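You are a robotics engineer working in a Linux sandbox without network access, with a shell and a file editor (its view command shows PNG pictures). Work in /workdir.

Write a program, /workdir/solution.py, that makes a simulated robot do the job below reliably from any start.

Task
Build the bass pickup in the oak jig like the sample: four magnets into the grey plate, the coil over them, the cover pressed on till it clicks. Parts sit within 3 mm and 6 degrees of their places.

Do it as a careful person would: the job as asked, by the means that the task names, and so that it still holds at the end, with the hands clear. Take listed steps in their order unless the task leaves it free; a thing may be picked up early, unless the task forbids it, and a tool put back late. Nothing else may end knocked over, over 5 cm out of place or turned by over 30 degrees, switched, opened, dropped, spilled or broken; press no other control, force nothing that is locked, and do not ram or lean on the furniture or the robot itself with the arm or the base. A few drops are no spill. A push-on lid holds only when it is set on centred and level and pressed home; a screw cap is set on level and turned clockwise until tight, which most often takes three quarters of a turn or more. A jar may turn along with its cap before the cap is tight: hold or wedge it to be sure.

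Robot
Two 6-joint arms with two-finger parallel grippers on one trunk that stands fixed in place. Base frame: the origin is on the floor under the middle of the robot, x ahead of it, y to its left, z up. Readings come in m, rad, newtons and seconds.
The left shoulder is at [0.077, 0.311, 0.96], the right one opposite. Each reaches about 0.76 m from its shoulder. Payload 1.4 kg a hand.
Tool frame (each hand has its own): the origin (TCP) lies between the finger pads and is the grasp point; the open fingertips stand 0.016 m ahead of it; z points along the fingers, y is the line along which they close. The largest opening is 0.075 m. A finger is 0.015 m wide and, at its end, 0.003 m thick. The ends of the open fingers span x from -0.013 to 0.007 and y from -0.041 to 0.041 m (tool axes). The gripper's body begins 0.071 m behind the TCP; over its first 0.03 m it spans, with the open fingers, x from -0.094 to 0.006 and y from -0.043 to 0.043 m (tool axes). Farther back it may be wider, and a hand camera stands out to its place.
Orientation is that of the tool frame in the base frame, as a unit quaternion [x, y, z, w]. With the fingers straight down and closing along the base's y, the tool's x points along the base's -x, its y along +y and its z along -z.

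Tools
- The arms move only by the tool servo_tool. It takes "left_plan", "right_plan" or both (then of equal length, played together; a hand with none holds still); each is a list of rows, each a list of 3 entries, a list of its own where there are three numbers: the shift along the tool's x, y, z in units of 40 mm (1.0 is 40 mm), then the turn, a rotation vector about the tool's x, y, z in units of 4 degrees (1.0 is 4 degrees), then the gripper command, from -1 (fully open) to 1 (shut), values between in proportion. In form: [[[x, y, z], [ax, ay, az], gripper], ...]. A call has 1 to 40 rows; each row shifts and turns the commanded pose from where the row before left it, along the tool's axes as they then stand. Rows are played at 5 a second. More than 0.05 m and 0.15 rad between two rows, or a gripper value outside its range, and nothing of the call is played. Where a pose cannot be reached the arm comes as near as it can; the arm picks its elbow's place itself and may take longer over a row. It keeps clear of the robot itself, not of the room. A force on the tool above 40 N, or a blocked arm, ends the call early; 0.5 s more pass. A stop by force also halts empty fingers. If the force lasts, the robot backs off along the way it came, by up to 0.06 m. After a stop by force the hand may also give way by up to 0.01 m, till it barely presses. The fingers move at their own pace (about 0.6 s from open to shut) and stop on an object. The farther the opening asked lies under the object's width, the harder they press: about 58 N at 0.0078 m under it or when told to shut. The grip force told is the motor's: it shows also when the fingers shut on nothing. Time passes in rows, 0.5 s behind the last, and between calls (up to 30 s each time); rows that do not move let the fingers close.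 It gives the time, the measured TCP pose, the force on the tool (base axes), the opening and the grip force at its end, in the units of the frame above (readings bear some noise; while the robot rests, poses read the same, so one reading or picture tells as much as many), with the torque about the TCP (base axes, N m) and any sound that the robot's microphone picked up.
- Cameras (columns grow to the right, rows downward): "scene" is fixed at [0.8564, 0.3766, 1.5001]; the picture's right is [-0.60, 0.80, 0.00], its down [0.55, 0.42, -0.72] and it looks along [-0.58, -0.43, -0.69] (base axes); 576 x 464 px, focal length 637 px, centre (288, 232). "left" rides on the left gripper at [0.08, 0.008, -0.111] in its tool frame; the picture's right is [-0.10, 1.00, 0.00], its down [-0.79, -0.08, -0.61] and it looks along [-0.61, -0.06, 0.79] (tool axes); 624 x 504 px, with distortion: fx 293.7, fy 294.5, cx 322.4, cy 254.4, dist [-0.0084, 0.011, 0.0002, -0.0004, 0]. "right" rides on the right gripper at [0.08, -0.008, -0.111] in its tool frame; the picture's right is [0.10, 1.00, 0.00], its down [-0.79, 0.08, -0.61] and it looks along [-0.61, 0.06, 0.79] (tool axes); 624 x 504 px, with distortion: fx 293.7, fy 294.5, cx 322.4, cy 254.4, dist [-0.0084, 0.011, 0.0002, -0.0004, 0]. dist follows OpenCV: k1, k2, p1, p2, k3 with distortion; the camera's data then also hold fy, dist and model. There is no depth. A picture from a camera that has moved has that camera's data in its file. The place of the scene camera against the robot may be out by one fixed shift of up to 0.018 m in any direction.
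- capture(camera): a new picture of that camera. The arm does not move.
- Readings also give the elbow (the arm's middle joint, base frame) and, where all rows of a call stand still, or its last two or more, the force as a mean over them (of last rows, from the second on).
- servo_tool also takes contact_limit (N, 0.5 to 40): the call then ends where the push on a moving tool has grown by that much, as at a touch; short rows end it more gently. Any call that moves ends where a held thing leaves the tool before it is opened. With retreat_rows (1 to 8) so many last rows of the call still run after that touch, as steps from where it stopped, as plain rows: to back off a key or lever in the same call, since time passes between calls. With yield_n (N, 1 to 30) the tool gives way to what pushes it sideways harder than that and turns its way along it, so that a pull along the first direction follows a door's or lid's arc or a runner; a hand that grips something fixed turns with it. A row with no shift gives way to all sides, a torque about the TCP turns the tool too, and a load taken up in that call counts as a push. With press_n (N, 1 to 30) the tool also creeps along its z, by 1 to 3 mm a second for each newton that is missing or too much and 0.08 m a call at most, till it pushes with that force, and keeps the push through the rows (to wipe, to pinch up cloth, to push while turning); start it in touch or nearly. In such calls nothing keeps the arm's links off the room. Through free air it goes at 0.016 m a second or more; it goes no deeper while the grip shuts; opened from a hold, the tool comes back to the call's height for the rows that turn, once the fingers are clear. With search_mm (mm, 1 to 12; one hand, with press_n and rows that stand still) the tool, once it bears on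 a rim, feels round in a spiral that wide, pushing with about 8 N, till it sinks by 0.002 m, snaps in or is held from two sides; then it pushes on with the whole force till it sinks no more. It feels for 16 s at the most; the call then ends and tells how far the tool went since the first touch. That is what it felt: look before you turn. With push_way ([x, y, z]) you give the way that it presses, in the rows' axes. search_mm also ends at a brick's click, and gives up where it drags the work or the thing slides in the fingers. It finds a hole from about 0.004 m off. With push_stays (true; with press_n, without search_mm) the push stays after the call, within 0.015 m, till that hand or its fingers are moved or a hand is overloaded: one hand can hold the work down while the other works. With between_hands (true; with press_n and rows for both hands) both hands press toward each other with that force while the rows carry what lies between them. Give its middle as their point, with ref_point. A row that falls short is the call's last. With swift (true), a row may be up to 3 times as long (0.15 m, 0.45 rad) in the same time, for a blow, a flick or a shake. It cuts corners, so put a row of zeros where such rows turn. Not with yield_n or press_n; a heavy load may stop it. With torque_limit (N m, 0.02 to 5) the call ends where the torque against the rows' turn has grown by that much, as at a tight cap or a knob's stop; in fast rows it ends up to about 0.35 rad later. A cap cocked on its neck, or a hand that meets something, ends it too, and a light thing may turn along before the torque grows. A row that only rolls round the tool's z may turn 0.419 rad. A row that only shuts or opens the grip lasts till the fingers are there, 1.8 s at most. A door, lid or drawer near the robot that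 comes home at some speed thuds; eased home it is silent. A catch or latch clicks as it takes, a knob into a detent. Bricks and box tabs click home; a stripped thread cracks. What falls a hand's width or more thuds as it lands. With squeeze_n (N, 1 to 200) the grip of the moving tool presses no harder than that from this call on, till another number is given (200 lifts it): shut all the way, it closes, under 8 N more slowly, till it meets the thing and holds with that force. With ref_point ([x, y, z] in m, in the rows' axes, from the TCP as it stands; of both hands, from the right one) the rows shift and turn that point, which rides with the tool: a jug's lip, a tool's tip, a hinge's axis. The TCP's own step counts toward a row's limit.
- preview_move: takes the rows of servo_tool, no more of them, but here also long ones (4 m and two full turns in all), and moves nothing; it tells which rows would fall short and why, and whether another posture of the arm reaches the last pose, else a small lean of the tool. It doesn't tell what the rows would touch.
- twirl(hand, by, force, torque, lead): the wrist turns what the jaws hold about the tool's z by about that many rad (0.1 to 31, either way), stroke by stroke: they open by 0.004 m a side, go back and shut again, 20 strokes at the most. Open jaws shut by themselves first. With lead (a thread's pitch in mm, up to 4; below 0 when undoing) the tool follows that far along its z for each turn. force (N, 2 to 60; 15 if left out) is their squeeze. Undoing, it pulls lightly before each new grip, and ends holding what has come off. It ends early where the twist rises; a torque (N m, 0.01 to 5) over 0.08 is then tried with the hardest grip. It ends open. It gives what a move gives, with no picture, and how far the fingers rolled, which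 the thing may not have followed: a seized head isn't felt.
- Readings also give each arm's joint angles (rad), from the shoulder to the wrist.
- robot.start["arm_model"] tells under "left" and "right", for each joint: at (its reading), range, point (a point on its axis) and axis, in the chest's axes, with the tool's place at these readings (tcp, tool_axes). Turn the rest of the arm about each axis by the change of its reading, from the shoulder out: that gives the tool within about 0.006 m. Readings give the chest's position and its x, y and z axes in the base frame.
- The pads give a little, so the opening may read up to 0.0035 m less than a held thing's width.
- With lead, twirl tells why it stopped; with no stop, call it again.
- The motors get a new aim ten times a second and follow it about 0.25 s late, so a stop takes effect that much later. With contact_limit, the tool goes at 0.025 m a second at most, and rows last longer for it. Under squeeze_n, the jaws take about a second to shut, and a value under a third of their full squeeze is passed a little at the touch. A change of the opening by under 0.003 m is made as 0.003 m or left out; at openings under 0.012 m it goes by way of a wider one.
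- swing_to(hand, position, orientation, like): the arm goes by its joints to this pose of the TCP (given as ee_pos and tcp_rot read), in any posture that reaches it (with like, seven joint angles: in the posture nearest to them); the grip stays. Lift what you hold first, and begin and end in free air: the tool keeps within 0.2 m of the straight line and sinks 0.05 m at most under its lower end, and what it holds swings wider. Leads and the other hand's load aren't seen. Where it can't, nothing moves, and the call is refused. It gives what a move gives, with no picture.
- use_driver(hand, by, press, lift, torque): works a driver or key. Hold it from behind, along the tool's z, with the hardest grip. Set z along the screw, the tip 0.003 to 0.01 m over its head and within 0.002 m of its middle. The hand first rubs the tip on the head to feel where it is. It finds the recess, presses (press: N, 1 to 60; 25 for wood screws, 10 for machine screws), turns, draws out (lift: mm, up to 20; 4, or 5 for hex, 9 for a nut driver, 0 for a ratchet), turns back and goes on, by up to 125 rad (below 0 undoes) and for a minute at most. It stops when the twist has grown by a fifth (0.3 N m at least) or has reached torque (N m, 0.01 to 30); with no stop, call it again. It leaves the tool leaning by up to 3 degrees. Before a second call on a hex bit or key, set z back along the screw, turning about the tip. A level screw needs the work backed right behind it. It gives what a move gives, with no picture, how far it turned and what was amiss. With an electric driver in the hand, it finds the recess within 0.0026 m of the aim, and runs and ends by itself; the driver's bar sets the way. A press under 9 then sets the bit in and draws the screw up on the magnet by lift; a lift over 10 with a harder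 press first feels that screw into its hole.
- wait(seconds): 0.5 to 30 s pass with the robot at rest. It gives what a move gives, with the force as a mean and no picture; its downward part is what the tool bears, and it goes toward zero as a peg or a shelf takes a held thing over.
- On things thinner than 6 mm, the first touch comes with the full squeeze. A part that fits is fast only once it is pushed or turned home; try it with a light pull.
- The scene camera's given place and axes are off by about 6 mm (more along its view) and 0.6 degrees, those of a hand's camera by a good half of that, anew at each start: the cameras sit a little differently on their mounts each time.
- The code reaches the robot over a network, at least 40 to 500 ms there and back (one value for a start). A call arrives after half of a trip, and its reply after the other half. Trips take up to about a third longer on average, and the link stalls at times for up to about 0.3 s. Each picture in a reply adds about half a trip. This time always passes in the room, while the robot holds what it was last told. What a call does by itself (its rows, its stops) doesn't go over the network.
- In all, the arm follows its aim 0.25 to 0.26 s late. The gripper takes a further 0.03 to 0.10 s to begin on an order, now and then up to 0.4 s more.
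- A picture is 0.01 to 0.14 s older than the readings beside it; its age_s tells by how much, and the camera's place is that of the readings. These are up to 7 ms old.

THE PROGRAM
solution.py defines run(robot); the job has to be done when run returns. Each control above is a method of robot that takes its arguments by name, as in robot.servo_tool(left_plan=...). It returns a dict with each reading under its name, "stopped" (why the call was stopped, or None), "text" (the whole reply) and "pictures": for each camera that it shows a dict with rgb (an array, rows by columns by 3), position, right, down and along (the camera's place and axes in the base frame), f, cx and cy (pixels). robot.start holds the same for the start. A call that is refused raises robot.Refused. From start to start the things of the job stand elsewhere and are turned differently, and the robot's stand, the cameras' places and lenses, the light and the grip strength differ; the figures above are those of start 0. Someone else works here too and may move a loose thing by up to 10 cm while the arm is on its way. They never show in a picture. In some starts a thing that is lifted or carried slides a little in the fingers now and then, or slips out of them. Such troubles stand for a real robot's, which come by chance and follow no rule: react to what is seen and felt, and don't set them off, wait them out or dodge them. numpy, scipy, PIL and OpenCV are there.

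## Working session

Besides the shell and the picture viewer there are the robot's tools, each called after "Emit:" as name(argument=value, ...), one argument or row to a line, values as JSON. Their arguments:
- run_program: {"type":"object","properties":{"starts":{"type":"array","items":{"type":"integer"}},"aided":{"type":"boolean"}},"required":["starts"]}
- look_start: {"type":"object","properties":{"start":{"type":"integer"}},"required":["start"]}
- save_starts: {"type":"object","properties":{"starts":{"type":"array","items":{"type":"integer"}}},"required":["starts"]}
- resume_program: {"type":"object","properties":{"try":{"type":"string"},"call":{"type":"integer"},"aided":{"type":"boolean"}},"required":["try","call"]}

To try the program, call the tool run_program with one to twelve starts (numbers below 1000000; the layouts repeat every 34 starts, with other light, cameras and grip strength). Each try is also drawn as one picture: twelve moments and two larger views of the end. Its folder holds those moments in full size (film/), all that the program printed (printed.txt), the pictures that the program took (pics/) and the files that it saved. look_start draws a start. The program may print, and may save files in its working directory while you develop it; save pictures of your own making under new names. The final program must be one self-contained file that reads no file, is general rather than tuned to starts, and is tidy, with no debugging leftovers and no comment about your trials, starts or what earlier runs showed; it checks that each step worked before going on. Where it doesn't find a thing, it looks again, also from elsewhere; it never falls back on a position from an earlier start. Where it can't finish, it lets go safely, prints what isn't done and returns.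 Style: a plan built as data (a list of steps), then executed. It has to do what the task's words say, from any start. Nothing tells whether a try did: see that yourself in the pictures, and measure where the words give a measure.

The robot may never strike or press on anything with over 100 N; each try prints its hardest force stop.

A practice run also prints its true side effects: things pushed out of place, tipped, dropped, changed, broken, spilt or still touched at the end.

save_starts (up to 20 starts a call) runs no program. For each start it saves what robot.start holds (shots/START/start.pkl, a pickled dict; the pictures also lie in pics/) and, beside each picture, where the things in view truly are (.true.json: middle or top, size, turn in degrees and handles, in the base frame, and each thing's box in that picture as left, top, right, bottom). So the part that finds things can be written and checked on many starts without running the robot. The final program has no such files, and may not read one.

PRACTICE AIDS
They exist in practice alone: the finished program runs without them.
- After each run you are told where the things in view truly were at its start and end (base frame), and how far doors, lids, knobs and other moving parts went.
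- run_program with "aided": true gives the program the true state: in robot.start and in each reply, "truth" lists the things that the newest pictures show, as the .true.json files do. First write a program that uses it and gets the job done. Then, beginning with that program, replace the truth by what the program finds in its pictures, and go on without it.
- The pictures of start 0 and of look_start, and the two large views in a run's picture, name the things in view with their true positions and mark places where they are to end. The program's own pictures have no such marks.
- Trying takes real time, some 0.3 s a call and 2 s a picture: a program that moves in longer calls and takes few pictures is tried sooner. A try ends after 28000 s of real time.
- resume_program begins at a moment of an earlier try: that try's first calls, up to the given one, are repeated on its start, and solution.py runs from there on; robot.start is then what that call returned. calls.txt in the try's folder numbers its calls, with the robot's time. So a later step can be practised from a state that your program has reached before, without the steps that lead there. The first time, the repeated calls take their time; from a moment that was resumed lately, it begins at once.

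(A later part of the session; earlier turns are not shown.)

```bash
cd /workdir; cat src/f_job.py
```

```text
# ---------------------------------------------------------------- looking about

PARTS = {COIL: 1, COVER: 1, MAGNET: 4}
SEATS = {0: MAGNET, 1: MAGNET, 2: MAGNET, 3: MAGNET, "coil": COIL, "cover": COVER}
OVERVIEWS = (((0.43, 0.28, -90), (0.41, 0.2, 0), (0.43, 0.12, 90), (0.43, 0.0, 70)),       # x, y outward, yaw of the hand
             ((0.52, 0.3, 60), (0.33, 0.26, -60), (0.33, 0.08, -30), (0.5, 0.14, -50)))


class Lookout:
    """Moves the arms over the bench, and keeps track of what is on it."""

    def __init__(self, robot):
        self.robot = robot
        self.arms = [Arm(robot, hand) for hand in HANDS]
        self.world, self.bench = World(), Bench()
        self.jig = self.sample = None
        self.loose = []         # parts that lie about
        self.put = {}           # parts that were put into the jig, by their seats
        self.fitted = {}        # those of them that showed there at the last look
        self.working = None     # the arm that is over the bench

    @property
    def things(self):
        return [thing for thing in (self.jig, self.sample, *self.loose, *self.fitted.values()) if thing]

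    def seat(self, name):
        """Where a part belongs."""
        shape = SEATS[name]
        if shape is MAGNET:
            return self.jig.pose @ pose((HOLES[name], 0, shape.size[2] - HOLE_DEPTH))
        tops = np.array([self.put[hole].place[1:] for hole in range(4)])
        along = HOLES @ tops
        return level((*tops.mean(0), PLATE + shape.size[2]), np.arctan2(along[1], along[0]))

    def seated(self, name):
        """A part as it lies when it has just been put into this seat."""
        return Thing(SEATS[name], raised(self.seat(name), PROUD if name == "cover" else 0))

    def missing(self, shape):
        """How many things of this shape are not accounted for."""
        return PARTS.get(shape, 1) - sum(thing.shape is shape for thing in self.things)

    def forget(self, thing):
        self.loose = [other for other in self.loose if other is not thing]
        self.put, self.fitted = ({name: other for name, other in seats.items() if other is not thing}
                                 for seats in (self.put, self.fitted))

    def travel(self, arm, goal, grip=None):
        """Goes to these joint angles in an arch that is high enough for all that is in the way."""
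        points = hand_surface(max(arm.opening, grip or 0))
        if arm.load:
            points = np.vstack([points, apply(arm.load.seat, arm.load.shape.shell)])
        share = (1 - np.cos(np.linspace(0, np.pi, 25)))[:, None] / 2
        arch = np.sqrt(np.sin(np.pi * share)) * [0, -1, 0, 0, 0, 0]
        paths = np.array([arm.joints + (goal - arm.joints) * share + height * arch for height in np.arange(0, 0.6, 0.05)])
        paths = np.clip(paths, arm.chain.low + 0.01, arm.chain.high - 0.01)
        tools = arm.calibration.tool(paths)
        gaps = self.bench.gaps(tools, points, self.things).min(-1)
        run = np.r_[0, np.cumsum(np.linalg.norm(np.diff(apply(tools[0], points), axis=0), axis=-1).max(-1))]
        wanted = np.minimum(25 * MM, np.minimum(gaps[0, 0] + 0.3 * run, gaps[0, -1] + 0.3 * (run[-1] - run)))
        path = paths[np.argmax(np.minimum((gaps - wanted).min(-1), -1 * MM))]
        path = path[[4, 8, 12, 16, 20, 24]] if run[-1] > 40 * MM else path[[12, 24]]
        way = np.clip((path[-1] - path[-2]) / 0.01, -1, 1)
        path[-1] += np.abs(way) * arm.leads(way)
        arm.play(path, grip, rest=2)

    def park(self, arm):
        side = np.sign(arm.chain.points[0, 1])
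        self.travel(arm, arm.chain.solve(level((0.22, 0.47 * side, 1.0)) @ pointing_down()), None if arm.load else 20 * MM)
        arm.swing(arm.aim)
        self.working = None

    def call_in(self, arm):
        """Makes way for this arm."""
        if self.working not in (None, arm):
            self.park(self.working)
        self.working = arm

    def look_at(self, point, distance, arms=None, yaw=None, earlier=(), target=None):
        """Points a hand camera steeply at a spot, from another side than the earlier views; yaw is a wish for the hand."""
        yaws, leans, further = (grid.ravel() for grid in np.meshgrid(np.arange(-150, 151, 15) * DEG, np.arange(-40, 41, 10) * DEG, (0, 0.2)))
        self.bench.map(self.things)
        options = []
        for arm in arms or self.arms:
            cameras = level((0, 0, 0), yaws) @ pointing_down(leans) @ arm.calibration.mount
            rays = cameras[:, :3, :3] @ np.array([0, -0.35, 0.937])
            cameras[:, :3, 3] = point - distance * (1 + further[:, None]) * rays
            tools = cameras @ inverse(arm.calibration.mount)
            joints = arm.calibration.joints(tools)
            gaps = self.bench.gaps(tools, hand_surface(arm.opening), self.things).min(-1)
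            cost = np.arccos(-rays[:, 2]) + 2 * further + 0.25 * (arm is not self.working)
            cost += 0 if yaw is None else 0.5 * np.abs(yaws - yaw)
            for view in earlier:
                cost += np.exp(-np.sum((cameras - view.camera)[:, :3, 3] ** 2, 1) / (0.4 * distance) ** 2)
            cost[(arm.chain.room(joints) < 0.08) | (gaps < 20 * MM)] = np.inf
            options.append((cost.min(), arm, joints[cost.argmin()]))
        cost, arm, joints = min(options, key=lambda option: option[0])
        if not np.isfinite(cost):
            return None
        self.call_in(arm)
        self.travel(arm, joints, 20 * MM)
        return self.observe(arm, target=target, reach=20 * MM)

    def mask(self, view, thing, load=None):
        """What the hand, its load and taller things hide of a thing."""
        seen, floor = inverse(view.camera), thing.top + thing.shape.points[:, 2].min()
        solids = [apply(inverse(view.calibration.mount) @ load.seat, load.shape.shell)] if load else []
        for other in self.things:
            shell = apply(seen, np.maximum(apply(other.pose, other.shape.shell), [-np.inf, -np.inf, floor]))
            if other.top > thing.top + 0.5 * MM and shell[:, 2].min() > 0.02:
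                solids.append(shell)
        return view.picture.hidden(solids)

    def spot(self, view, thing, reach, load=None):
        """Looks for a thing near its known place: None if that is out of view, else its sighting or False."""
        picture, in_jig = view.picture, thing.top > PLATE + 10 * MM
        shape = COVER_IN_JIG if in_jig and thing.shape is COVER else thing.shape
        frame = inverse(view.camera) @ thing.pose
        distance = np.linalg.norm(frame[:3, 3])
        if distance > 0.45 or view.camera[2, 3] - thing.top < 0.2 * distance or frame[2, 3] < 0.5 * distance:
            return None
        mask = self.mask(view, thing, load)
        _, _, facing, visible = picture.outline(shape, frame, mask)
        if visible.sum() < (0.2 if shape is JIG else 0.6) * facing.sum():
            return None
        if reach and not in_jig:
            yaws = [0] if shape.round else np.arange(-6, 7, 3) * DEG
            matches = [match for match in picture.search(shape, frame, (reach, reach), yaws, mask) if match[0] > 0.4]
            if not matches:
                return False
            frame = max(matches, key=lambda match: match[0] - 0.2 * np.linalg.norm((match[1] - frame)[:3, 3]) / reach)[1]
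        doubt = np.array([0.003 if shape.round else 0.015] * 3 + [2 * MM] * 3)
        starts = frame @ COVER_PLAY if shape is COVER_IN_JIG else [frame]
        sighting = max((picture.fit(shape, start, doubt, mask) for start in starts), key=lambda fit: fit.found)
        proof = shape.proof if in_jig or thing in self.things else 0.86 if shape.round else 0.78
        return sighting if sighting.found > proof else False

    def sight(self, view, thing, reach, load=None):
        """Measures a thing in a view, and tells whether it shows there."""
        sighting = thing not in view.sightings and self.spot(view, thing, reach, load)
        if sighting:
            self.world.accept(view, thing, sighting)
        return thing in view.sightings

    def observe(self, arm, loose=1.0, target=None, reach=14 * MM):
        """Takes a picture and measures the known things in it; a target is sought within the given reach."""
        view = arm.look(loose)
        steady = sum(other.calibration is view.calibration and self.jig in other.sightings for other in self.world.views) > 2
        for thing in self.things + ([] if target in self.things + [None] else [target]):
            if self.jig and (view.sightings or thing is not self.sample):
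                span = (0 if steady else 25 * MM) if thing is self.jig else reach if thing is target else 7 * MM
                self.sight(view, thing, span, arm.load)
        arm.stray = view.stray
        if view.sightings and not arm.load:
            self.bench.carve(view)
        return view

    def find_jig(self, views):
        """Searches the whole bench for the jig."""
        centre = level((0.5, 0, PLATE))
        for view in views:
            picture, mask = view.picture, view.picture.hidden([])
            for _, frame, scale in picture.search(JIG, inverse(view.camera) @ centre, (0.22, 0.33), np.arange(0, 180, 5) * DEG,
                                                  mask, (0.94, 1, 1.06), 1.6 * MM)[:3]:
                frame[:3, 3] /= scale
                sighting = picture.fit(JIG, frame, np.array([0.05] * 3 + [5 * MM] * 3), mask, 5)
                if sighting.seen > 0.8 and sighting.found > 0.82:
                    frame = view.camera @ sighting.pose
                    self.jig = Thing(JIG, level((*frame[:2, 3], PLATE), yaw_of(frame) % np.pi))
                    self.world.accept(view, self.jig, sighting)
                    return

    def anchor(self, view):
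        """Measures the jig in a view whose pose is still rough."""
        picture, mask = view.picture, view.picture.hidden([])
        for _, frame, scale in picture.search(JIG, inverse(view.camera) @ self.jig.pose, (45 * MM, 45 * MM),
                                              np.arange(-9, 10, 3) * DEG, mask, np.arange(0.88, 1.13, 0.04))[:1]:
            frame[:3, 3] /= scale
            sighting = picture.fit(JIG, frame, np.array([0.05] * 3 + [5 * MM] * 3), mask, 5)
            if sighting.seen > 0.7 and sighting.found > 0.8:
                self.world.accept(view, self.jig, sighting)

    def overview(self, arm, spots):
        side = np.sign(arm.chain.points[0, 1])
        views = [self.look_at(np.array([x, y * side, PLATE]), 0.29, [arm], yaw * side * DEG) for x, y, yaw in spots]
        return [view for view in views if view]

    def calibrate(self):
        """Finds the jig and calibrates both arms on it and on their own fingers; gives the views taken."""
        for arm in self.arms:
            arm.find_fingers(Picture(self.robot.start["pictures"][arm.hand]))
            self.park(arm)
        views = {arm: [] for arm in self.arms}
        for spots, arm in itertools.product(OVERVIEWS, self.arms):
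            if not self.jig or not views[arm]:
                new = self.overview(arm, spots)
                for view in new:
                    arm.find_fingers(view.picture)
                views[arm] += new
                if not self.jig:
                    self.find_jig(new)
        if not self.jig:
            raise Trouble("the jig is nowhere to be seen")
        for arm in self.arms[::-1]:
            close = []
            for distance in (0.25, 0.22):
                close += filter(None, [self.look_at(self.jig.pose[:3, 3], distance, [arm], earlier=close)])
            views[arm] += close
            for view in views[arm][::-1]:
                if self.jig not in view.sightings:
                    self.anchor(view)
                self.bench.carve(view)
        return sum(views.values(), [])

    def hints(self, view, shape):
        """What looks like a thing of this shape on the bench, each as (how much so, its pose to the camera)."""
        if shape not in view.hints:
            picture, mask = view.picture, view.picture.hidden([])
            region = level((self.jig.place[1] - 0.06, self.jig.place[2] + 0.03, TABLE + shape.size[2]))
            yaws = [0] if shape.round else np.arange(0, 180, 4) * DEG
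            view.hints[shape] = []
            for score, frame, _ in picture.search(shape, inverse(view.camera) @ region, (0.22, 0.35), yaws, mask)[:14]:
                if score > 0.45 and np.linalg.norm(frame[:3, 3]) < 0.45:
                    sighting = picture.fit(shape, frame, np.array([0.003 if shape.round else 0.015] * 3 + [2 * MM] * 3), mask)
                    dull = shape is MAGNET and not picture.bright_disc(sighting.pose)
                    view.hints[shape].append((score * sighting.found ** 2 * sighting.seen * (0.3 if dull else 1), frame))
        return view.hints[shape]

    def confirm(self, thing, views, looks=2, arms=None):
        """Looks at a thing from close by, and if it does not show, from elsewhere; the views join the given ones."""
        own = []
        for _ in range(looks):
            view = self.look_at(thing.pose[:3, 3], 0.19 if thing.shape.round else 0.22, arms, earlier=own, target=thing)
            if view:
                own.append(view)
                views.append(view)
                if thing in view.sightings:
                    return True
        return False

    def find(self, shape, views):
        """Checks the likeliest places in these views till no thing of this shape is missing."""
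        failed = []
        while self.missing(shape) > 0 and len(failed) < 3:
            hints = [(rating, Thing(shape, view.camera @ frame)) for view in views for rating, frame in self.hints(view, shape)]
            hints = [(rating, thing) for rating, thing in hints
                     if all(self.bench.gap(other, thing.pose[None, :3, 3] * [1, 1, 0])[0] > 4 * MM for other in self.things + failed)]
            ratings = [rating + 0.5 * sum(more for more, other in hints if np.linalg.norm(other.place[1:] - thing.place[1:]) < 9 * MM)
                       for rating, thing in hints]
            say('hints', shape.name, [(round(float(r), 2), (h[1].place * [57.3, 1000, 1000]).round().tolist()) for r, h in sorted(zip(ratings, hints), key=lambda e: -e[0])[:1]])  # DEV
            if max(ratings, default=0) < 0.3:
                return
            thing = hints[np.argmax(ratings)][1]
            if not self.confirm(thing, views):
                failed.append(thing)
                continue
            for view in views:
                if view in self.world.views:
                    self.sight(view, thing, 7 * MM)
            if shape is SAMPLE:
                self.sample = thing
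            else:
                self.loose.append(thing)

    def shows_seated(self, view, thing):
        """Whether a part shows in its seat; a magnet's end has to be about as bright as those of its neighbours."""
        if not self.sight(view, thing, 0):
            return False
        ends = [np.median(view.picture.shades(inverse(view.camera) @ other.pose, 1 * MM, 2.5 * MM))
< truncated lines 271-361 >
...(0, 180, 30) * DEG
        return [level(spot + [0, 0, shape.size[2]], yaw) for spot in chosen for yaw in yaws]

    def aim_at(self, arm, target, points, accuracy, tries, watch=None):
        """Repeats a descent onto target() till these points of the tool arrive within the accuracy; gives the last view."""
        for attempt in range(tries):
            arm.descend(target())
            view = self.observe(arm, target=watch)
            miss = apply(arm.tool, points) - apply(target(), points)
            say('  aim', (miss.mean(0) * 1000).round(2), np.abs(miss[:, :2]).max().round(5) * 1000, arm.leads(arm.way) * 1000)  # DEV
            close = np.linalg.norm(miss[:, :2], axis=1).max() < accuracy and abs(miss[:, 2].mean()) < 2 * MM
            arm.learn(target(), 0.3 if close else 0.6 if attempt == 0 else 0.45)
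            if close:
                break
        return view

    def pick(self, thing, way):
        arm, shape = way.arm, thing.shape
        tips = np.array([[0, 0, 11 * MM]])
        above = shape.size[2] - HANDLING[shape].tips + 5 * MM

        def target(height=0.0):
            return raised(thing.pose @ way.take.turn @ way.grasp, height)

        views = []
        self.confirm(thing, views, 1, [arm])
        for other in self.loose:
            near = min(np.linalg.norm(other.place[1:] - spot.place[1:]) for spot in (thing, self.jig)) < 0.17
            if near and not any(other in view.sightings for view in views) and not self.confirm(other, views):
                raise Trouble(f"a {other.shape.name} is no longer where it was")
        self.call_in(arm)
        self.travel(arm, arm.along(target(above + 15 * MM)), way.take.opening)
        self.observe(arm, target=thing)
        if thing not in self.aim_at(arm, lambda: target(above), tips, 0.3 * (way.take.opening - shape.size[1]), 4, thing).sightings:
            say('  second look')  # DEV
            self.travel(arm, arm.along(target(above + 15 * MM)))
            if thing not in self.observe(arm, target=thing).sightings:
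                raise Trouble(f"the {shape.name} is no longer where it was")
        self.aim_at(arm, target, tips, 2.2 * MM, 3, thing)
        arm.relax()
        arm.play(grip=0, rest=5)
        self.forget(thing)
        slip = as_six(way.grasp @ inverse(arm.tool) @ thing.pose @ way.take.turn)
        say('  seat', slip * 1000)  # DEV
        seat = inverse(way.grasp) @ motion(slip * [0, 1, 0, 1, 0, 1])     # the pads centre and square the part
        arm.load = Load(shape, seat)
        arm.rise(35 * MM)

    def release(self, arm, opening):
        arm.relax()
        arm.load = None
        arm.play(grip=opening, rest=4)
        arm.rise(30 * MM)

    def set_down(self, arm, frame, posture):
        """Stands the part that the hand holds on the bench."""
        shape = arm.load.shape

        def target(height=0.0):
            return raised(frame @ posture.turn @ inverse(arm.load.seat), height)

        self.travel(arm, arm.along(target(28 * MM)))
        self.aim_at(arm, lambda: target(9 * MM), arm.load.seat[None, :3, 3], 4 * MM, 2)
        arm.sink(14 * MM)
        rest = arm.tool @ arm.load.seat
        thing = Thing(shape, level((*rest[:2, 3], frame[2, 3]), yaw_of(rest)))
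        self.release(arm, posture.opening)
        self.loose.append(thing)
        if thing not in self.observe(arm, target=thing).sightings and not self.confirm(thing, []):
            raise Trouble(f"the {shape.name} does not stand where it was put down")
        return thing

    def insert(self, way, name):
        """Lowers the part that the hand holds into its seat, and lets go."""
        arm, shape = way.arm, way.arm.load.shape
        handling = HANDLING[shape]
        ends = apply(arm.load.seat, np.outer((-1, 1), (0 if shape.round else HOLES[-1], 0, 0)) - [0, 0, shape.size[2]])
        pecks = list(self.PECKS)
        corrections = 2 if shape is COVER else 0        # the cover has more play on the coil than on the magnets

        def target(height):
            return raised(self.seat(name) @ way.put.turn @ pose((*pecks[0], 0)) @ inverse(arm.load.seat), height)

        def miss():
            return apply(arm.tool, ends) - apply(target(0), ends)

        def over_seat():
            return miss()[:, 2].mean()

        self.travel(arm, arm.along(target(max(handling.hover, 18 * MM) + 12 * MM)))
        self.observe(arm)
        while pecks:
            self.aim_at(arm, lambda: target(handling.hover), ends, 0.9 * MM, 5)
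            last = np.inf
            while 2 * MM < over_seat() < last - 1 * MM and abs(over_seat() - handling.entry) > 2.5 * MM:    # a joint may only have stuck
                last = over_seat()
                arm.sink(last + 2 * MM, handling.urge)
            self.observe(arm, 3)
            say('  over seat', over_seat() * 1000, miss().mean(0) * 1000 + [0, 0, 0], pecks[0] * 1000, np.linalg.norm(miss()[:, :2], axis=1).max().round(4) * 1000)  # DEV
            if over_seat() > handling.entry - 2.5 * MM:
                pecks.pop(0)
            elif corrections and np.linalg.norm(miss()[:, :2], axis=1).max() > 1.2 * MM:
                corrections -= 1
            else:
                self.release(arm, way.put.opening)
                return
            arm.relax()
            arm.rise(10 * MM)
        raise Trouble(f"the {shape.name} does not go in")

    def fit(self, name):
        """Brings a part into this seat, by way of a better place to take it from if need be."""
        shape, seat = SEATS[name], self.seat(name)
        self.bench.map(self.things)
        choices = [(self.transfer(thing, thing.pose, seat), thing) for thing in self.loose if thing.shape is shape]
        if not choices:
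            raise Trouble(f"no {shape.name} is at hand")
        way, thing = min(choices, key=lambda choice: choice[0].cost)
        say('direct', [round(float(c[0].cost), 2) for c in choices])  # DEV
        if way.cost > 3.5:
            relays = [(self.transfer(thing, thing.pose, spot), self.transfer(thing, spot, seat), spot)
                      for spot in self.free_spots(shape, [other for other in self.things if other is not thing])]
            for first, second, spot in sorted(relays, key=lambda relay: relay[0].cost + relay[1].cost)[:1]:
                say('relay', first.cost, second.cost, spot[:3, 3])  # DEV
                if first.cost + second.cost + 1.5 < way.cost:
                    self.pick(thing, first)
                    thing = self.set_down(first.arm, spot, first.put)
                    way = self.transfer(thing, thing.pose, self.seat(name))
        self.place(thing, way, name)

    def place(self, thing, way, name):
        """Takes a part into this seat, and checks that it and the parts before it show in their seats."""
        shape, seat = thing.shape, self.seat(name)  # DEV
        if not np.isfinite(way.cost):
            raise Trouble(f"neither arm can bring the {thing.shape.name} to the jig")
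        say('FIT', shape.name, name, way.arm.hand, 'cost %.2f %.2f %.2f' % (way.cost, way.take.cost, way.put.cost), 'lean %.0f yaws %.0f %.0f tilt %.0f %.0f' % (np.arcsin(way.grasp[2, 0]) / DEG, yaw_of(thing.pose @ way.take.turn) / DEG, yaw_of(seat @ way.put.turn) / DEG, way.take.turn[2, 1] / DEG, way.put.turn[2, 1] / DEG), way.take.opening, way.put.opening)  # DEV
        self.pick(thing, way)
        self.insert(way, name)
        self.fitted[name] = self.put[name] = self.seated(name)
        wanted = set(self.fitted)
        self.inspect(wanted)
        seen = wanted <= set(self.fitted)  # DEV
        for k, t in self.fitted.items(): say('  fitted', k, seen, (inverse(self.jig.pose) @ t.pose)[:3, 3] * 1000, round((t.place[0] - self.jig.place[0]) / DEG, 1))  # DEV
        if not wanted <= set(self.fitted):
            raise Trouble(f"after the {thing.shape.name} went in, not all parts show in their seats")

    def cover_centred(self):
        """Whether the holes of the cover lie over the magnets, so that it can go home."""
        if self.clicked or self.jammed or "cover" not in self.fitted:
            return self.clicked
        holes = np.outer(HOLES, (1, 0, 0))
        off = apply(self.fitted["cover"].pose, holes) - apply(self.seat("cover"), holes)
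        say('  cover off', np.linalg.norm(off[:, :2], axis=1).max() * 1000)  # DEV
        return np.linalg.norm(off[:, :2], axis=1).max() < 1.5 * MM

    def reseat_cover(self):
        """Lifts the cover off the magnets and sets it on anew."""
        cover = self.fitted["cover"]
        self.place(cover, self.transfer(cover, cover.pose, self.seat("cover")), "cover")
        self.jammed = False
        if not self.cover_centred():
            raise Trouble("the cover is not centred on the magnets")

    def press_posture(self):
        """The arm, tool pose, opening and way to push with which the cover is pressed with the least strain."""
        cover = self.fitted["cover"]
        yaws, leans, slants = (grid.ravel() for grid in np.meshgrid(
            np.arange(0, 360, 15) * DEG, np.r_[-40:-4:4, 6:31:6] * DEG, (0, 0.1, 0.2)))
        spans = np.arange(7, 21) * MM
        xs, ys = np.abs(np.outer(np.sin(yaws), spans)), np.abs(np.outer(np.cos(yaws), spans))
        land = np.minimum(np.hypot(xs[..., None] - HOLES, ys[..., None]).min(-1) - 5 * MM, COVER.size[1] / 2 - ys)
        openings = 2 * spans[land.argmax(1)] - 3 * MM
        tips = np.outer(np.sign(leans), (-6 * MM, 0, 0)) + [0, 0, 16 * MM]
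        tools = cover.pose @ level((0, 0, 0), yaws) @ pointing_down(leans) @ pose(-tips)
        gaps = self.bench.gaps(tools, hand_surface(30 * MM), [thing for thing in (self.sample, *self.loose) if thing]).min(-1)
        options = []
        for arm in self.arms:
            outward = (cover.pose[:3, 3] - arm.chain.points[0]) * [1, 1, 0]
            pushes = np.outer(slants, outward / np.linalg.norm(outward)) - [0, 0, 1]
            joints = arm.calibration.joints(tools)
            room = np.minimum(arm.chain.room(joints), arm.chain.room(arm.calibration.joints(raised(tools, 28 * MM))) + 0.03)
            strain = 25 * arm.give(np.nan_to_num(joints), tips, (pushes[:, None] @ tools[:, :3, :3])[:, 0]) / arm.MOST_GIVE
            cost = (np.sum(strain ** 2, 1) + 5 * slants ** 2 + (1 - np.minimum(room / 0.25, 1)) ** 2
                    + 0.2 * self.setbacks * self.chance.random(len(yaws)))
            best = np.where((room > 0.03) & (gaps > 10 * MM), cost, np.inf).argmin()
            if room[best] > 0.03 and gaps[best] > 10 * MM:
                options.append((cost[best], arm, inverse(cover.pose) @ tools[best], openings[best], tips[best], pushes[best]))
                say('press option', arm.hand, round(cost[best], 2), yaws[best] / DEG, leans[best] / DEG, slants[best], openings[best], strain[best], room[best])  # DEV
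        if not options:
            raise Trouble("neither arm can press on the cover")
        return min(options, key=lambda option: option[0])[1:]

    def press_cover(self):
        """Presses on the cover beside the magnets, harder and harder, till it clicks."""
        cover = self.fitted["cover"]
        arm, stance, opening, tip, push = self.press_posture()
        self.call_in(arm)
        self.travel(arm, arm.along(raised(cover.pose @ stance, 25 * MM)), opening)
        self.aim_at(arm, lambda: raised(cover.pose @ stance, 9 * MM), tip[None], 1.5 * MM, 3)
        arm.sink(15 * MM)
        try:
            for force in (10, 16, 20, 23, 25, 33):
                arm.press(tip, force * push)
                say('  press', force, arm.reply.get(arm.hand + '_mean force'), (inverse(cover.pose) @ arm.tool @ np.r_[tip, 1])[:3] * 1000)  # DEV
                if "snap" in arm.heard:
                    break
            arm.play([arm.joints], pace=0.4, rest=1)
        finally:
            self.clicked = "snap" in arm.heard
            self.jammed = not self.clicked
        arm.rise(30 * MM)
        if not self.clicked:
            raise Trouble("the cover does not click")

    def let_go(self):
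        """Puts down what a hand still holds, and lifts it clear of the bench."""
        arm = self.working
        if arm:
            arm.relax()
            if not arm.load:
                arm.play(grip=max(arm.opening, 20 * MM), rest=4)
            arm.rise(30 * MM)
            if arm.load:
                shape, hold = arm.load.shape, inverse(arm.load.seat)
                options = [(spot, *postures(arm, self.bench, self.things, shape, spot, hold[None]))
                           for spot in self.free_spots(shape, self.things)]
                options = [(spot, posture) for spot, posture in options if np.isfinite(posture.cost)]
                if not options:
                    raise Trouble(f"there is no room to put the {shape.name} down")
                self.set_down(arm, *min(options, key=lambda option: option[1].cost))

    def withdraw(self):
        if self.working:
            self.park(self.working)
        self.clear = True

    def recover(self):
        self.setbacks += 1
        self.let_go()
        if self.order and not self.clicked:
            self.take_stock()


# ---------------------------------------------------------------- the plan

@dataclass
class Step:
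    name: str
    work: Callable
    done: Callable


def plan(job):
    def filled(number):
        return job.order is not None and job.order[number] in job.fitted

    return [
        Step("find the jig and the parts", job.survey, lambda: job.order is not None),
        *(Step(f"set magnet {number + 1} into the plate", lambda number=number: job.fit(job.order[number]),
               lambda number=number: filled(number)) for number in range(4)),
        Step("lay the coil over the magnets", lambda: job.fit("coil"), lambda: "coil" in job.fitted),
        Step("set the cover on", lambda: job.fit("cover"), lambda: "cover" in job.fitted),
        Step("centre the cover", job.reseat_cover, job.cover_centred),
        Step("press the cover till it clicks", job.press_cover, lambda: job.clicked),
        Step("take the hands clear", job.withdraw, lambda: job.clear),
    ]


def attempt(robot, work):
    """Does some work; tells whether that went without trouble."""
    try:
        work()
    except (Trouble, robot.Refused) as trouble:
        print(trouble)
        say('TROUBLE', trouble)  # DEV
        return False
    return True


def run(robot):
    job = Job(robot)
    steps = plan(job)
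    failures = Counter()
    while pending := [step for step in steps if not step.done()]:
        step = pending[0]
        say('STEP', step.name)  # DEV
        if attempt(robot, step.work):
            job.setbacks = 0
            continue
        failures[step.name] += 1
        if failures[step.name] > RETRIES:
            attempt(robot, job.let_go)
            attempt(robot, job.withdraw)
            print("Not done:", "; ".join(step.name for step in steps if not step.done()))
            return
        attempt(robot, job.recover)
```

```bash
cd /workdir; sed -n 265,365p src/f_job.py
```

```text
    def shows_seated(self, view, thing):
        """Whether a part shows in its seat; a magnet's end has to be about as bright as those of its neighbours."""
        if not self.sight(view, thing, 0):
            return False
        ends = [np.median(view.picture.shades(inverse(view.camera) @ other.pose, 1 * MM, 2.5 * MM))
                for other in (thing, *self.put.values()) if other.shape is MAGNET and other in view.sightings]
        return thing.shape is not MAGNET or ends[0] > 0.55 * max(ends)

    def inspect(self, wanted=frozenset(SEATS)):
        """Looks at the jig from one side after another, till the wanted seats show filled; gives the views."""
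        def filled(name):
            thing = self.put.get(name) or self.seated(name)
            if sum(self.shows_seated(view, thing) for view in views) >= (1 if name in self.put else 2):
                self.fitted[name] = self.put[name] = thing
            return name in self.fitted

        views = []
        for _ in range(3):
            views += filter(None, [self.look_at(self.jig.pose[:3, 3], 0.21, earlier=views)])
            self.fitted = {}
            if "coil" in self.put and not filled("coil") and filled("cover"):       # it hides the other parts
                self.fitted = dict(self.put)
            elif all([filled(hole) for hole in range(4)]):
                filled("coil")
            if wanted <= set(self.fitted):
                break
        return views

    def take_stock(self, views=()):
        """Finds out anew where all parts are, beginning with these views if there are any."""
        views = list(views)
        if not views:
            views = self.inspect()
            self.loose = [thing for thing in self.loose if any(thing in view.sightings for view in views) or self.confirm(thing, views)]
        for spots, arm in [((), self.arms[0]), *itertools.product(OVERVIEWS[::-1], self.arms)]:
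            views += self.overview(arm, spots)
            for shape in (SAMPLE, *PARTS):
                self.find(shape, views)
            if all(self.missing(shape) <= 0 for shape in PARTS):
                return
        raise Trouble("not to be seen: " + ", ".join(shape.name for shape in PARTS if self.missing(shape) > 0))


# ---------------------------------------------------------------- handling the parts

class Job(Lookout):
    """Takes the parts to their seats."""

    # Where a part is aimed at each try, along the fingers' width and across it.
    PECKS = np.array([(0, 0), (0, 0), (1.4, 0), (-1.4, 0), (0, 1.3), (0, -1.3), (2.8, 0), (-2.8, 0)]) * MM

    def __init__(self, robot):
        super().__init__(robot)
        self.area = None        # corners of the part of the bench where things were found
        self.order = None       # the holes in the order in which they are filled
        self.setbacks = 0       # failures since the last success; they vary the choice of posture
        self.chance = np.random.default_rng(0)
        self.jammed = self.clicked = self.clear = False

    def survey(self):
        self.take_stock([] if self.jig else self.calibrate())
        places = np.array([thing.place[1:] for thing in self.things])
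        self.area = places.min(0), places.max(0)
        self.bench.map(self.things)
        hardness = []
        for hole, neighbour in ((3, 2), (0, 1)):
            others = [*filter(None, (self.jig, self.sample)), Thing(MAGNET, self.seat(neighbour))]
            grasps = grasp(MAGNET, HANDLING[MAGNET].leans, 0)
            hardness.append(min(way.cost for arm in self.arms for way in postures(arm, self.bench, others, MAGNET, self.seat(hole), grasps)))
        self.order = (0, 1, 2, 3) if hardness[0] < hardness[1] else (3, 2, 1, 0)

    def transfer(self, thing, source, goal):
        """The best way to take a part from one frame to another."""
        others = [other for other in self.things if other is not thing]
        leans, shifts = (grid.ravel() for grid in np.meshgrid(HANDLING[thing.shape].leans, HANDLING[thing.shape].shifts))
        grasps = grasp(thing.shape, leans, shifts)
        liking = ((leans - 10 * DEG) / (55 * DEG)) ** 2 + (shifts / (3 * MM)) ** 2 + 0.5 * self.setbacks * self.chance.random(len(leans))
        ways = []
        for arm in self.arms:
            takes = postures(arm, self.bench, others, thing.shape, source, grasps)
            puts = postures(arm, self.bench, others, thing.shape, goal, grasps)
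            ways += [Transfer(0.7 * take.cost + put.cost + extra + 0.2 * (arm is not self.working), arm, hold, take, put)
                     for hold, take, put, extra in zip(grasps, takes, puts, liking)]
        return min(ways, key=lambda way: way.cost)

    def free_spots(self, shape, others):
        """Poses on the bench with room for a part beside these things, among the places where things were found."""
        (near, right), (_, left) = self.area
        spots = np.array(list(itertools.product(np.arange(near, self.jig.place[1], 0.015), np.arange(right, left, 0.015), [TABLE])))
        space = np.min([self.bench.gap(other, spots) for other in others], 0) - shape.size[0] / 2
        merit = np.minimum(space, 40 * MM) - 0.15 * np.linalg.norm(spots[:, :2] - [max(0.38, near + 0.02), 0], axis=1)
        chosen = []
        for spot in spots[np.argsort(-merit)][space[np.argsort(-merit)] > 6 * MM]:
            if len(chosen) < 4 and all(np.linalg.norm(spot - other) > 50 * MM for other in chosen):
                chosen.append(spot)
        yaws = [0] if shape.round else np.arange(0, 180, 30) * DEG
        return [level(spot + [0, 0, shape.size[2]], yaw) for spot in chosen for yaw in yaws]

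    def aim_at(self, arm, target, points, accuracy, tries, watch=None):
        """Repeats a descent onto target() till these points of the tool arrive within the accuracy; gives the last view."""
```

```bash
cd /workdir; cat src/d_arm.py src/e_bench.py
```

```text
# ---------------------------------------------------------------- one arm with its camera

class Arm:
    """Moves one arm through true poses, allowing for its calibration and for the friction in its joints."""

    FRICTION = np.array([4, 18, 12, 13, 10, 6]) * 1e-3     # how far a joint trails its command
    STIFFNESS = np.array([80, 80, 80, 10, 10, 10])         # newton metres for each radian that it trails
    LIFTING = np.array([0, 1, 1, 1, 0, 0], bool)           # the joints that move the tool up and down
    MOST_GIVE = np.array([1, 1, 1, 1, 2, 2]) * 0.18        # trailing by more counts as being blocked

    def __init__(self, robot, hand):
        self.robot, self.hand = robot, hand
        self.chain = Chain(robot.start["arm_model"][hand], np.array(robot.start["chest position"]))
        self.heard = ""             # all sounds so far
        self.load = None
        self.take(robot.start)
        told = pose(robot.start[hand + "_ee_pos"], Rotation.from_quat(robot.start[hand + "_tcp_rot"]).as_rotvec())
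        self.told_mount = inverse(told) @ Picture(robot.start["pictures"][hand]).told
        self.calibration = Calibration(self.chain, self.told_mount)
        self.aim = self.chain.solve(told, self.joints)      # the joint angles last commanded
        self.lead = np.outer((-0.8, 0.8), self.FRICTION)    # command minus outcome, turning back and forth
        self.grip = WIDE
        self.way = np.ones(6)       # which way each joint turned in the last descent
        self.finger_sightings = []

    def take(self, reply):
        self.reply = reply
        self.heard += str(reply.get("heard", ""))
        self.joints = np.array(reply[self.hand + "_joint angles"])[Chain.USED]
        self.opening = reply[self.hand + "_opening"]
        self.stray = np.zeros(6)
        if self.load and abs(self.opening - self.load.shape.size[1]) > 4 * MM:
            name, self.load = self.load.shape.name, None
            self.relax()
            raise Trouble(f"the {name} is not in the fingers")
        return reply

    @property
    def pull(self):
        return np.clip((self.joints - self.aim) / self.FRICTION * 2, -1, 1)

    @property
    def tool(self):
        return self.calibration.tool(self.joints, self.pull) @ motion(self.stray)

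    def row(self, six):
        return [(six[3:] / 0.04).tolist(), (six[:3] / (4 * DEG)).tolist(), float(1 - 2 * self.grip / WIDE)]

    def play(self, path=(), grip=None, rest=0, pace=1.0, **options):
        """Commands these joint angles in turn, then rests for some rows."""
        self.grip = self.grip if grip is None else grip
        stations = [self.aim]
        for goal in np.clip(np.reshape(path, (-1, 6)), self.chain.low + 0.005, self.chain.high - 0.005):
            start = stations[-1]
            poses = self.chain.forward(np.linspace(start, goal, 9))
            steps = as_six(inverse(poses[:-1]) @ poses[1:]) * 8
            size = max(np.linalg.norm(steps[:, :3], axis=1).max() / 0.12, np.linalg.norm(steps[:, 3:], axis=1).max() / 0.035)
            stations += list(np.linspace(start, goal, int(size / pace) + 2)[1:])
        poses = self.chain.forward(np.array(stations + stations[-1:] * rest))
        rows = [self.row(six) for six in as_six(inverse(poses[:-1]) @ poses[1:])]
        for first in range(0, len(rows), 40):
            reply = self.take(self.robot.servo_tool(**{self.hand + "_plan": rows[first:first + 40]}, **options))
            if reply["stopped"] or any("out of reach" in key for key in reply):
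                self.relax()
                raise Trouble(f"the {self.hand} arm was stopped on its way")
        self.aim = stations[-1]

    def swing(self, joints):
        """Commands joint angles outright, which also ends any doubt about what was last commanded."""
        target = self.chain.forward(joints)
        self.take(self.robot.swing_to(hand=self.hand, position=target[:3, 3].tolist(),
                                      orientation=Rotation.from_matrix(target[:3, :3]).as_quat().tolist(),
                                      like=np.insert(joints, 2, 0).tolist()))
        self.aim = joints

    def along(self, tools):
        path = self.calibration.joints(tools)
        if not np.isfinite(path).all():
            raise Trouble(f"the {self.hand} arm cannot reach that far")
        return path

    def leads(self, way):
        return np.where(way > 0, self.lead[1], self.lead[0])

    def descend(self, target, height=20 * MM):
        """Comes straight down onto a pose with every joint already pulling its way."""
        path = self.along(raised(target, np.linspace(height, 0, 5)))
        self.way = np.where(path[-1] >= path[0], 1, -1)
        slack = np.clip(0.012 - np.abs(path[-1] - path[0]), 0.003, 0.006)
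        self.play([path[0] + self.leads(-self.way) - self.way * slack], rest=1)
        self.play(path + self.leads(self.way), rest=2)

    def sink(self, depth, lag=3 * MM):
        """Creeps on downward after a descent, till something holds the tool back by that lag."""
        ease = np.where(self.LIFTING, np.inf, 0.55 * self.FRICTION)     # or the other joints would creep too
        start, aim = self.calibration.tool(self.joints), np.clip(self.aim, self.joints - ease, self.joints + ease)
        depths = np.linspace(0, depth, int(1.5 * depth / lag) + 2)
        path = self.along(raised(start, -depths))
        for joints, depth in zip(path[1:], depths[1:]):
            self.play([aim + joints - path[0]], rest=1)
            say('    sink %.1f lag %.1f' % (depth * 1000, (self.calibration.tool(self.joints)[2, 3] - start[2, 3] + depth) * 1000))  # DEV
            if self.calibration.tool(self.joints)[2, 3] - (start[2, 3] - depth) > lag:
                return

    def learn(self, target, share):
        """Notes by how much the joints have missed the target of the last descent."""
        goal, reached = self.along(np.array([target, self.tool]))
        self.lead[(self.way > 0).astype(int), np.arange(6)] += share * np.clip(goal - reached, -0.03, 0.03)
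        self.lead = np.clip(self.lead, -0.02 - self.FRICTION, 0.02 + self.FRICTION)

    def rise(self, height):
        """Goes straight up by that much, or as far as the arm reaches."""
        path = self.calibration.joints(raised(self.tool, np.linspace(0, height, 6)), self.joints)
        path = path[np.logical_and.accumulate(self.chain.room(path, 0.5) > min(0, self.chain.room(self.joints, 0.5) - 0.01))]
        if len(path) > 1:
            way = np.clip((path[-1] - path[0]) / 0.015, -1, 1)
            self.play(path + np.abs(way) * self.leads(way), rest=1)

    def relax(self):
        """Stops pushing on whatever the hand touches."""
        self.swing(self.joints)

    def give(self, joints, point, force):
        """By how much the joints trail their commands under a push at a point of the tool, both in its axes."""
        wrench = np.concatenate([np.cross(point, force), force], -1)
        return (wrench[..., None, :] @ self.chain.jacobian(joints)[1])[..., 0, :] / self.STIFFNESS

    def press(self, point, force):
        """Pushes with this force, in the axes of the bench, at a point of the tool that is in touch already."""
        goal = self.joints + self.give(self.joints, point, force @ self.tool[:3, :3])
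        self.play(np.linspace(self.aim, goal, 5)[1:], rest=3)

    def look(self, loose=1.0):
        picture = Picture(self.robot.capture(camera=self.hand)["pictures"][self.hand])
        self.block(picture)
        return View(picture, self.calibration, self.joints, self.pull, loose)

    def block(self, picture):
        finger = np.vstack([FINGER, FINGER_ROOT]) + [0, self.opening / 2, 0]
        seen = inverse(self.calibration.mount)
        picture.blocked = picture.hidden([apply(seen, finger[part] * [1, side, 1]) for side in (1, -1)
                                          for part in ([0, 1, 3, 4, 5], [1, 2, 5, 6, 7, 8, 9])], 3)
        picture.blocked[PALM_ROW:] = 1

    def find_fingers(self, picture):
        """Refines where the camera sits from the outline of the fingers in its picture."""
        shape, told = fingers(self.opening), inverse(self.told_mount)
        picture.blocked[:] = 0
        mask = picture.hidden([])
        frame = inverse(self.calibration.mount)
        if not self.finger_sightings:
            pixels, across, _, _ = picture.outline(shape, told, mask)
            side, depth = np.arange(-10, 10.1, 0.5) * MM, np.arange(-12, 12.1, 3) * MM
            tries = pose(list(itertools.product(side, side, depth))) @ told
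            pixels = picture.project(apply(tries, shape.points))
            shade = np.log(picture.channels[..., BLUE] + 20)
            rise = picture.sample(shade, pixels + 1.5 * across) - picture.sample(shade, pixels - 1.5 * across)
            frame = tries[np.tanh(rise / 0.2).mean(1).argmax()]
        doubt = np.array([0.005] * 3 + [3 * MM] * 3)
        sighting = picture.fit(shape, frame, doubt, mask, faint=2.5)
        if sighting.found > shape.proof:
            self.finger_sightings.append(sighting)
            slopes = [np.diag(1 / doubt)] + [s.slope for s in self.finger_sightings]
            goals = [np.zeros(6)] + [s.slope @ as_six(inverse(told) @ s.pose) - s.misfit for s in self.finger_sightings]
            self.calibration.mount = inverse(told @ motion(np.linalg.lstsq(np.vstack(slopes), np.concatenate(goals), rcond=None)[0]))
        self.block(picture)


# ---------------------------------------------------------------- room to move

def hand_surface(opening):
    """Points on the fingers, the gripper's body, its camera and the wrist, in the tool frame."""
    points = []
    for z in (16, 12, 8, 3, -3, -9, -15, -22, -29, -36, -43, -50, -57, -64):
        back = np.interp(z, (-64, -29, 8, 16), (-94, -45, -13, -6))
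        thick = np.interp(z, (-60, -12, 16), (27, 7.5, 3))
        for x in np.linspace(back, 6.5, 4 if z > -20 else 2):
            points += [(x, side * (opening / 2 / MM + y), z) for side in (1, -1) for y in (0, thick / 2, thick)]
    points += itertools.product((-94, -45, 6), np.linspace(-43, 43, 11), (-71, -101))
    points += itertools.product((62, 98), (-24, -8, 8, 24), (-95, -130))
    points += itertools.product((-78, -8), (-35, 0, 35), (-130, -170))
    return np.array(points) * MM


class Bench:
    """Knows how near a point is to the things on the bench, and to tall clutter."""

    CELL = 10 * MM
    XS, YS = np.arange(0.2, 0.85, CELL), np.arange(-0.5, 0.5, CELL)
    ZS = TABLE + np.arange(35, 106, 10) * MM
    LOW = TABLE + 13 * MM       # flat clutter is not mapped: only the fingertips go below this

    def __init__(self):
        self.voxels = np.stack(np.meshgrid(self.XS, self.YS, self.ZS, indexing="ij"), -1)
        self.suspect = np.zeros(self.voxels.shape[:3], bool)
        self.empty = np.zeros(self.voxels.shape[:3], bool)
        self.heights = np.full(self.voxels.shape[:2], self.LOW)

    def carve(self, view):
        """Space through which the bare bench top shows is empty."""
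        picture, mask = view.picture, view.picture.hidden([])
        grey, warm = (cv2.blur(picture.channels[..., channel], (3, 3)) for channel in (GREY, WARM))
        clutter = cv2.dilate(((warm > 0.22 * (grey + 20)) | (grey > 225)).astype(np.uint8), np.ones((5, 5)))
        points = apply(inverse(view.camera), self.voxels.reshape(len(self.XS), -1, 3))
        pixels = picture.project(points)
        seen = (picture.sample(mask, pixels, 1, cv2.INTER_NEAREST) == 0) & (points[..., 2] > 0.05)
        hit = picture.sample(clutter, pixels, 0, cv2.INTER_NEAREST) > 0
        self.suspect |= (seen & hit).reshape(self.empty.shape)
        self.empty |= (seen & ~hit).reshape(self.empty.shape)

    def map(self, things):
        """Tall clutter is what has never shown as empty, from the bench top up, where no known thing stands."""
        layers = np.logical_and.accumulate(self.suspect & ~self.empty, -1).sum(-1)
        for thing in things:
            layers[self.gap(thing, self.voxels[:, :, 0] * [1, 1, 0]) < (45 * MM if thing.shape in (JIG, SAMPLE) else 10 * MM)] = 0
        self.heights = cv2.dilate(np.r_[self.LOW, self.ZS + 5 * MM][layers], np.ones((3, 3)))

    @staticmethod
    def gap(thing, points):
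        local = apply(inverse(thing.pose), points)
        beyond = np.abs(local[..., :2]) - (thing.shape.size[:2] / 2 - thing.shape.corner)
        aside = np.linalg.norm(np.maximum(beyond, 0), axis=-1) + np.minimum(beyond.max(-1), 0) - thing.shape.corner
        return np.maximum(aside, local[..., 2])

    def gaps(self, tools, points, things):
        """For each tool pose, the least distance of these points of the hand to the clutter and to each thing."""
        placed = apply(tools, points)
        rows = np.clip(np.round((placed[..., 0] - self.XS[0]) / self.CELL).astype(int), 0, len(self.XS) - 1)
        columns = np.clip(np.round((placed[..., 1] - self.YS[0]) / self.CELL).astype(int), 0, len(self.YS) - 1)
        ground = self.heights[rows, columns]
        ground[(ground == self.LOW) & (np.linalg.norm(points[:, [0, 2]], axis=1) < 50 * MM)] = TABLE - 5 * MM
        return np.stack([(placed[..., 2] - ground).min(-1)] + [self.gap(thing, placed).min(-1) for thing in things], -1)


# ---------------------------------------------------------------- choosing how to hold a part

@dataclass
class Handling:
    """How one kind of part is held and put in."""
    leans: np.ndarray           # leans of the hand worth trying
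    shifts: tuple               # how far off its middle the fingers may take it
    tilts: tuple                # by how many degrees the part may be tilted, for the sake of reach
    tips: float                 # height of the fingertips over the part's foot
    plays: tuple                # how much wider than the part the fingers may open
    entry: float                # height over its seat at which it first has to fit
    hover: float                # and at which it is aimed
    urge: float                 # how far the soft arm is urged on when the part meets something


HANDLING = {
    MAGNET: Handling(np.arange(-40, 31, 5) * DEG, (0, 3 * MM, -3 * MM), (0,), 9.5 * MM, (14 * MM, 9 * MM, 6 * MM), HOLE_DEPTH, 10 * MM, 3.5 * MM),
    COIL: Handling(np.arange(-40, 41, 5) * DEG, (0,), (0, 4, -4, 8, -8), 3 * MM, (14 * MM, 8 * MM), 15.5 * MM, 24 * MM, 2 * MM),
    COVER: Handling(np.arange(-40, 41, 5) * DEG, (0,), (0, 4, -4, 8, -8), 5 * MM, (14 * MM, 8 * MM), 12 * MM, 18 * MM, 2.5 * MM),
}


def grasp(shape, lean, shift):
    """The tool's pose in the frame of a part that it holds."""
    tool = pose(np.outer(shift, (1, 0, 0))) @ pointing_down(lean) @ pose((0, 0, -11 * MM))
    lowest = apply(tool, np.array([[-6, 0, 16], [6, 0, 16]]) * MM)[..., 2].min(-1)
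    return raised(tool, HANDLING[shape].tips - shape.size[2] - lowest)


@dataclass
class Posture:
    """One way for a hand to stand at a part."""
    cost: float
    turn: np.ndarray            # from the part's own frame to the one in which it is held
    opening: float


def postures(arm, bench, things, shape, frame, grasps):
    """For each grasp, the easiest posture in which this arm has the part at that frame."""
    yaws = np.arange(0, 360, 10 if shape.round else 180) * DEG
    yaw, tilt = (grid.ravel() for grid in np.meshgrid(yaws, np.array(HANDLING[shape].tilts) * DEG))
    foot = pose((0, 0, -shape.size[2]))
    turns = raised(foot @ level((0, 0, 0), yaw) @ pose(turn=np.outer(tilt, (1, 0, 0))) @ inverse(foot), np.abs(tilt) * shape.size[1] / 2)
    tools = frame @ turns @ grasps[:, None]
    room = np.minimum(*(arm.chain.room(arm.calibration.joints(raised(tools, height))) + allowance
                        for height, allowance in ((0, 0), (28 * MM, 0.03))))
    things = [thing for thing in things if thing.top > frame[2, 3] - shape.size[2] + HOLE_DEPTH + 1 * MM]
    plays = HANDLING[shape].plays
    costs = np.full(room.shape + (len(plays),), np.inf)
    fine = room > 0.03
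    for index, play in enumerate(plays):
        gaps = bench.gaps(tools[fine], hand_surface(shape.size[1] + play), things)
        cramped = 3 * np.sum((1 - np.minimum(gaps / (9 * MM), 1)) ** 2, -1) + 0.4 * index
        costs[fine, index] = np.where(gaps.min(-1) > 0, cramped + 2 * (gaps.min(-1) < 1 * MM), np.inf)
    costs += (3 * (1 - np.minimum(room / 0.3, 1)) ** 2 - 0.2 * np.minimum(room, 0.6) + (tilt / (7 * DEG)) ** 2)[..., None]
    best = [np.unravel_index(cost.argmin(), cost.shape) for cost in costs]
    return [Posture(cost[i, j], turns[i], shape.size[1] + plays[j]) for cost, (i, j) in zip(costs, best)]


@dataclass
class Transfer:
    """One way to take a part from one place to another."""
    cost: float
    arm: Arm
    grasp: np.ndarray
    take: Posture
    put: Posture


@dataclass
class Load:
    """A part in the fingers."""
    shape: Shape
    seat: np.ndarray            # its pose in the tool frame
```

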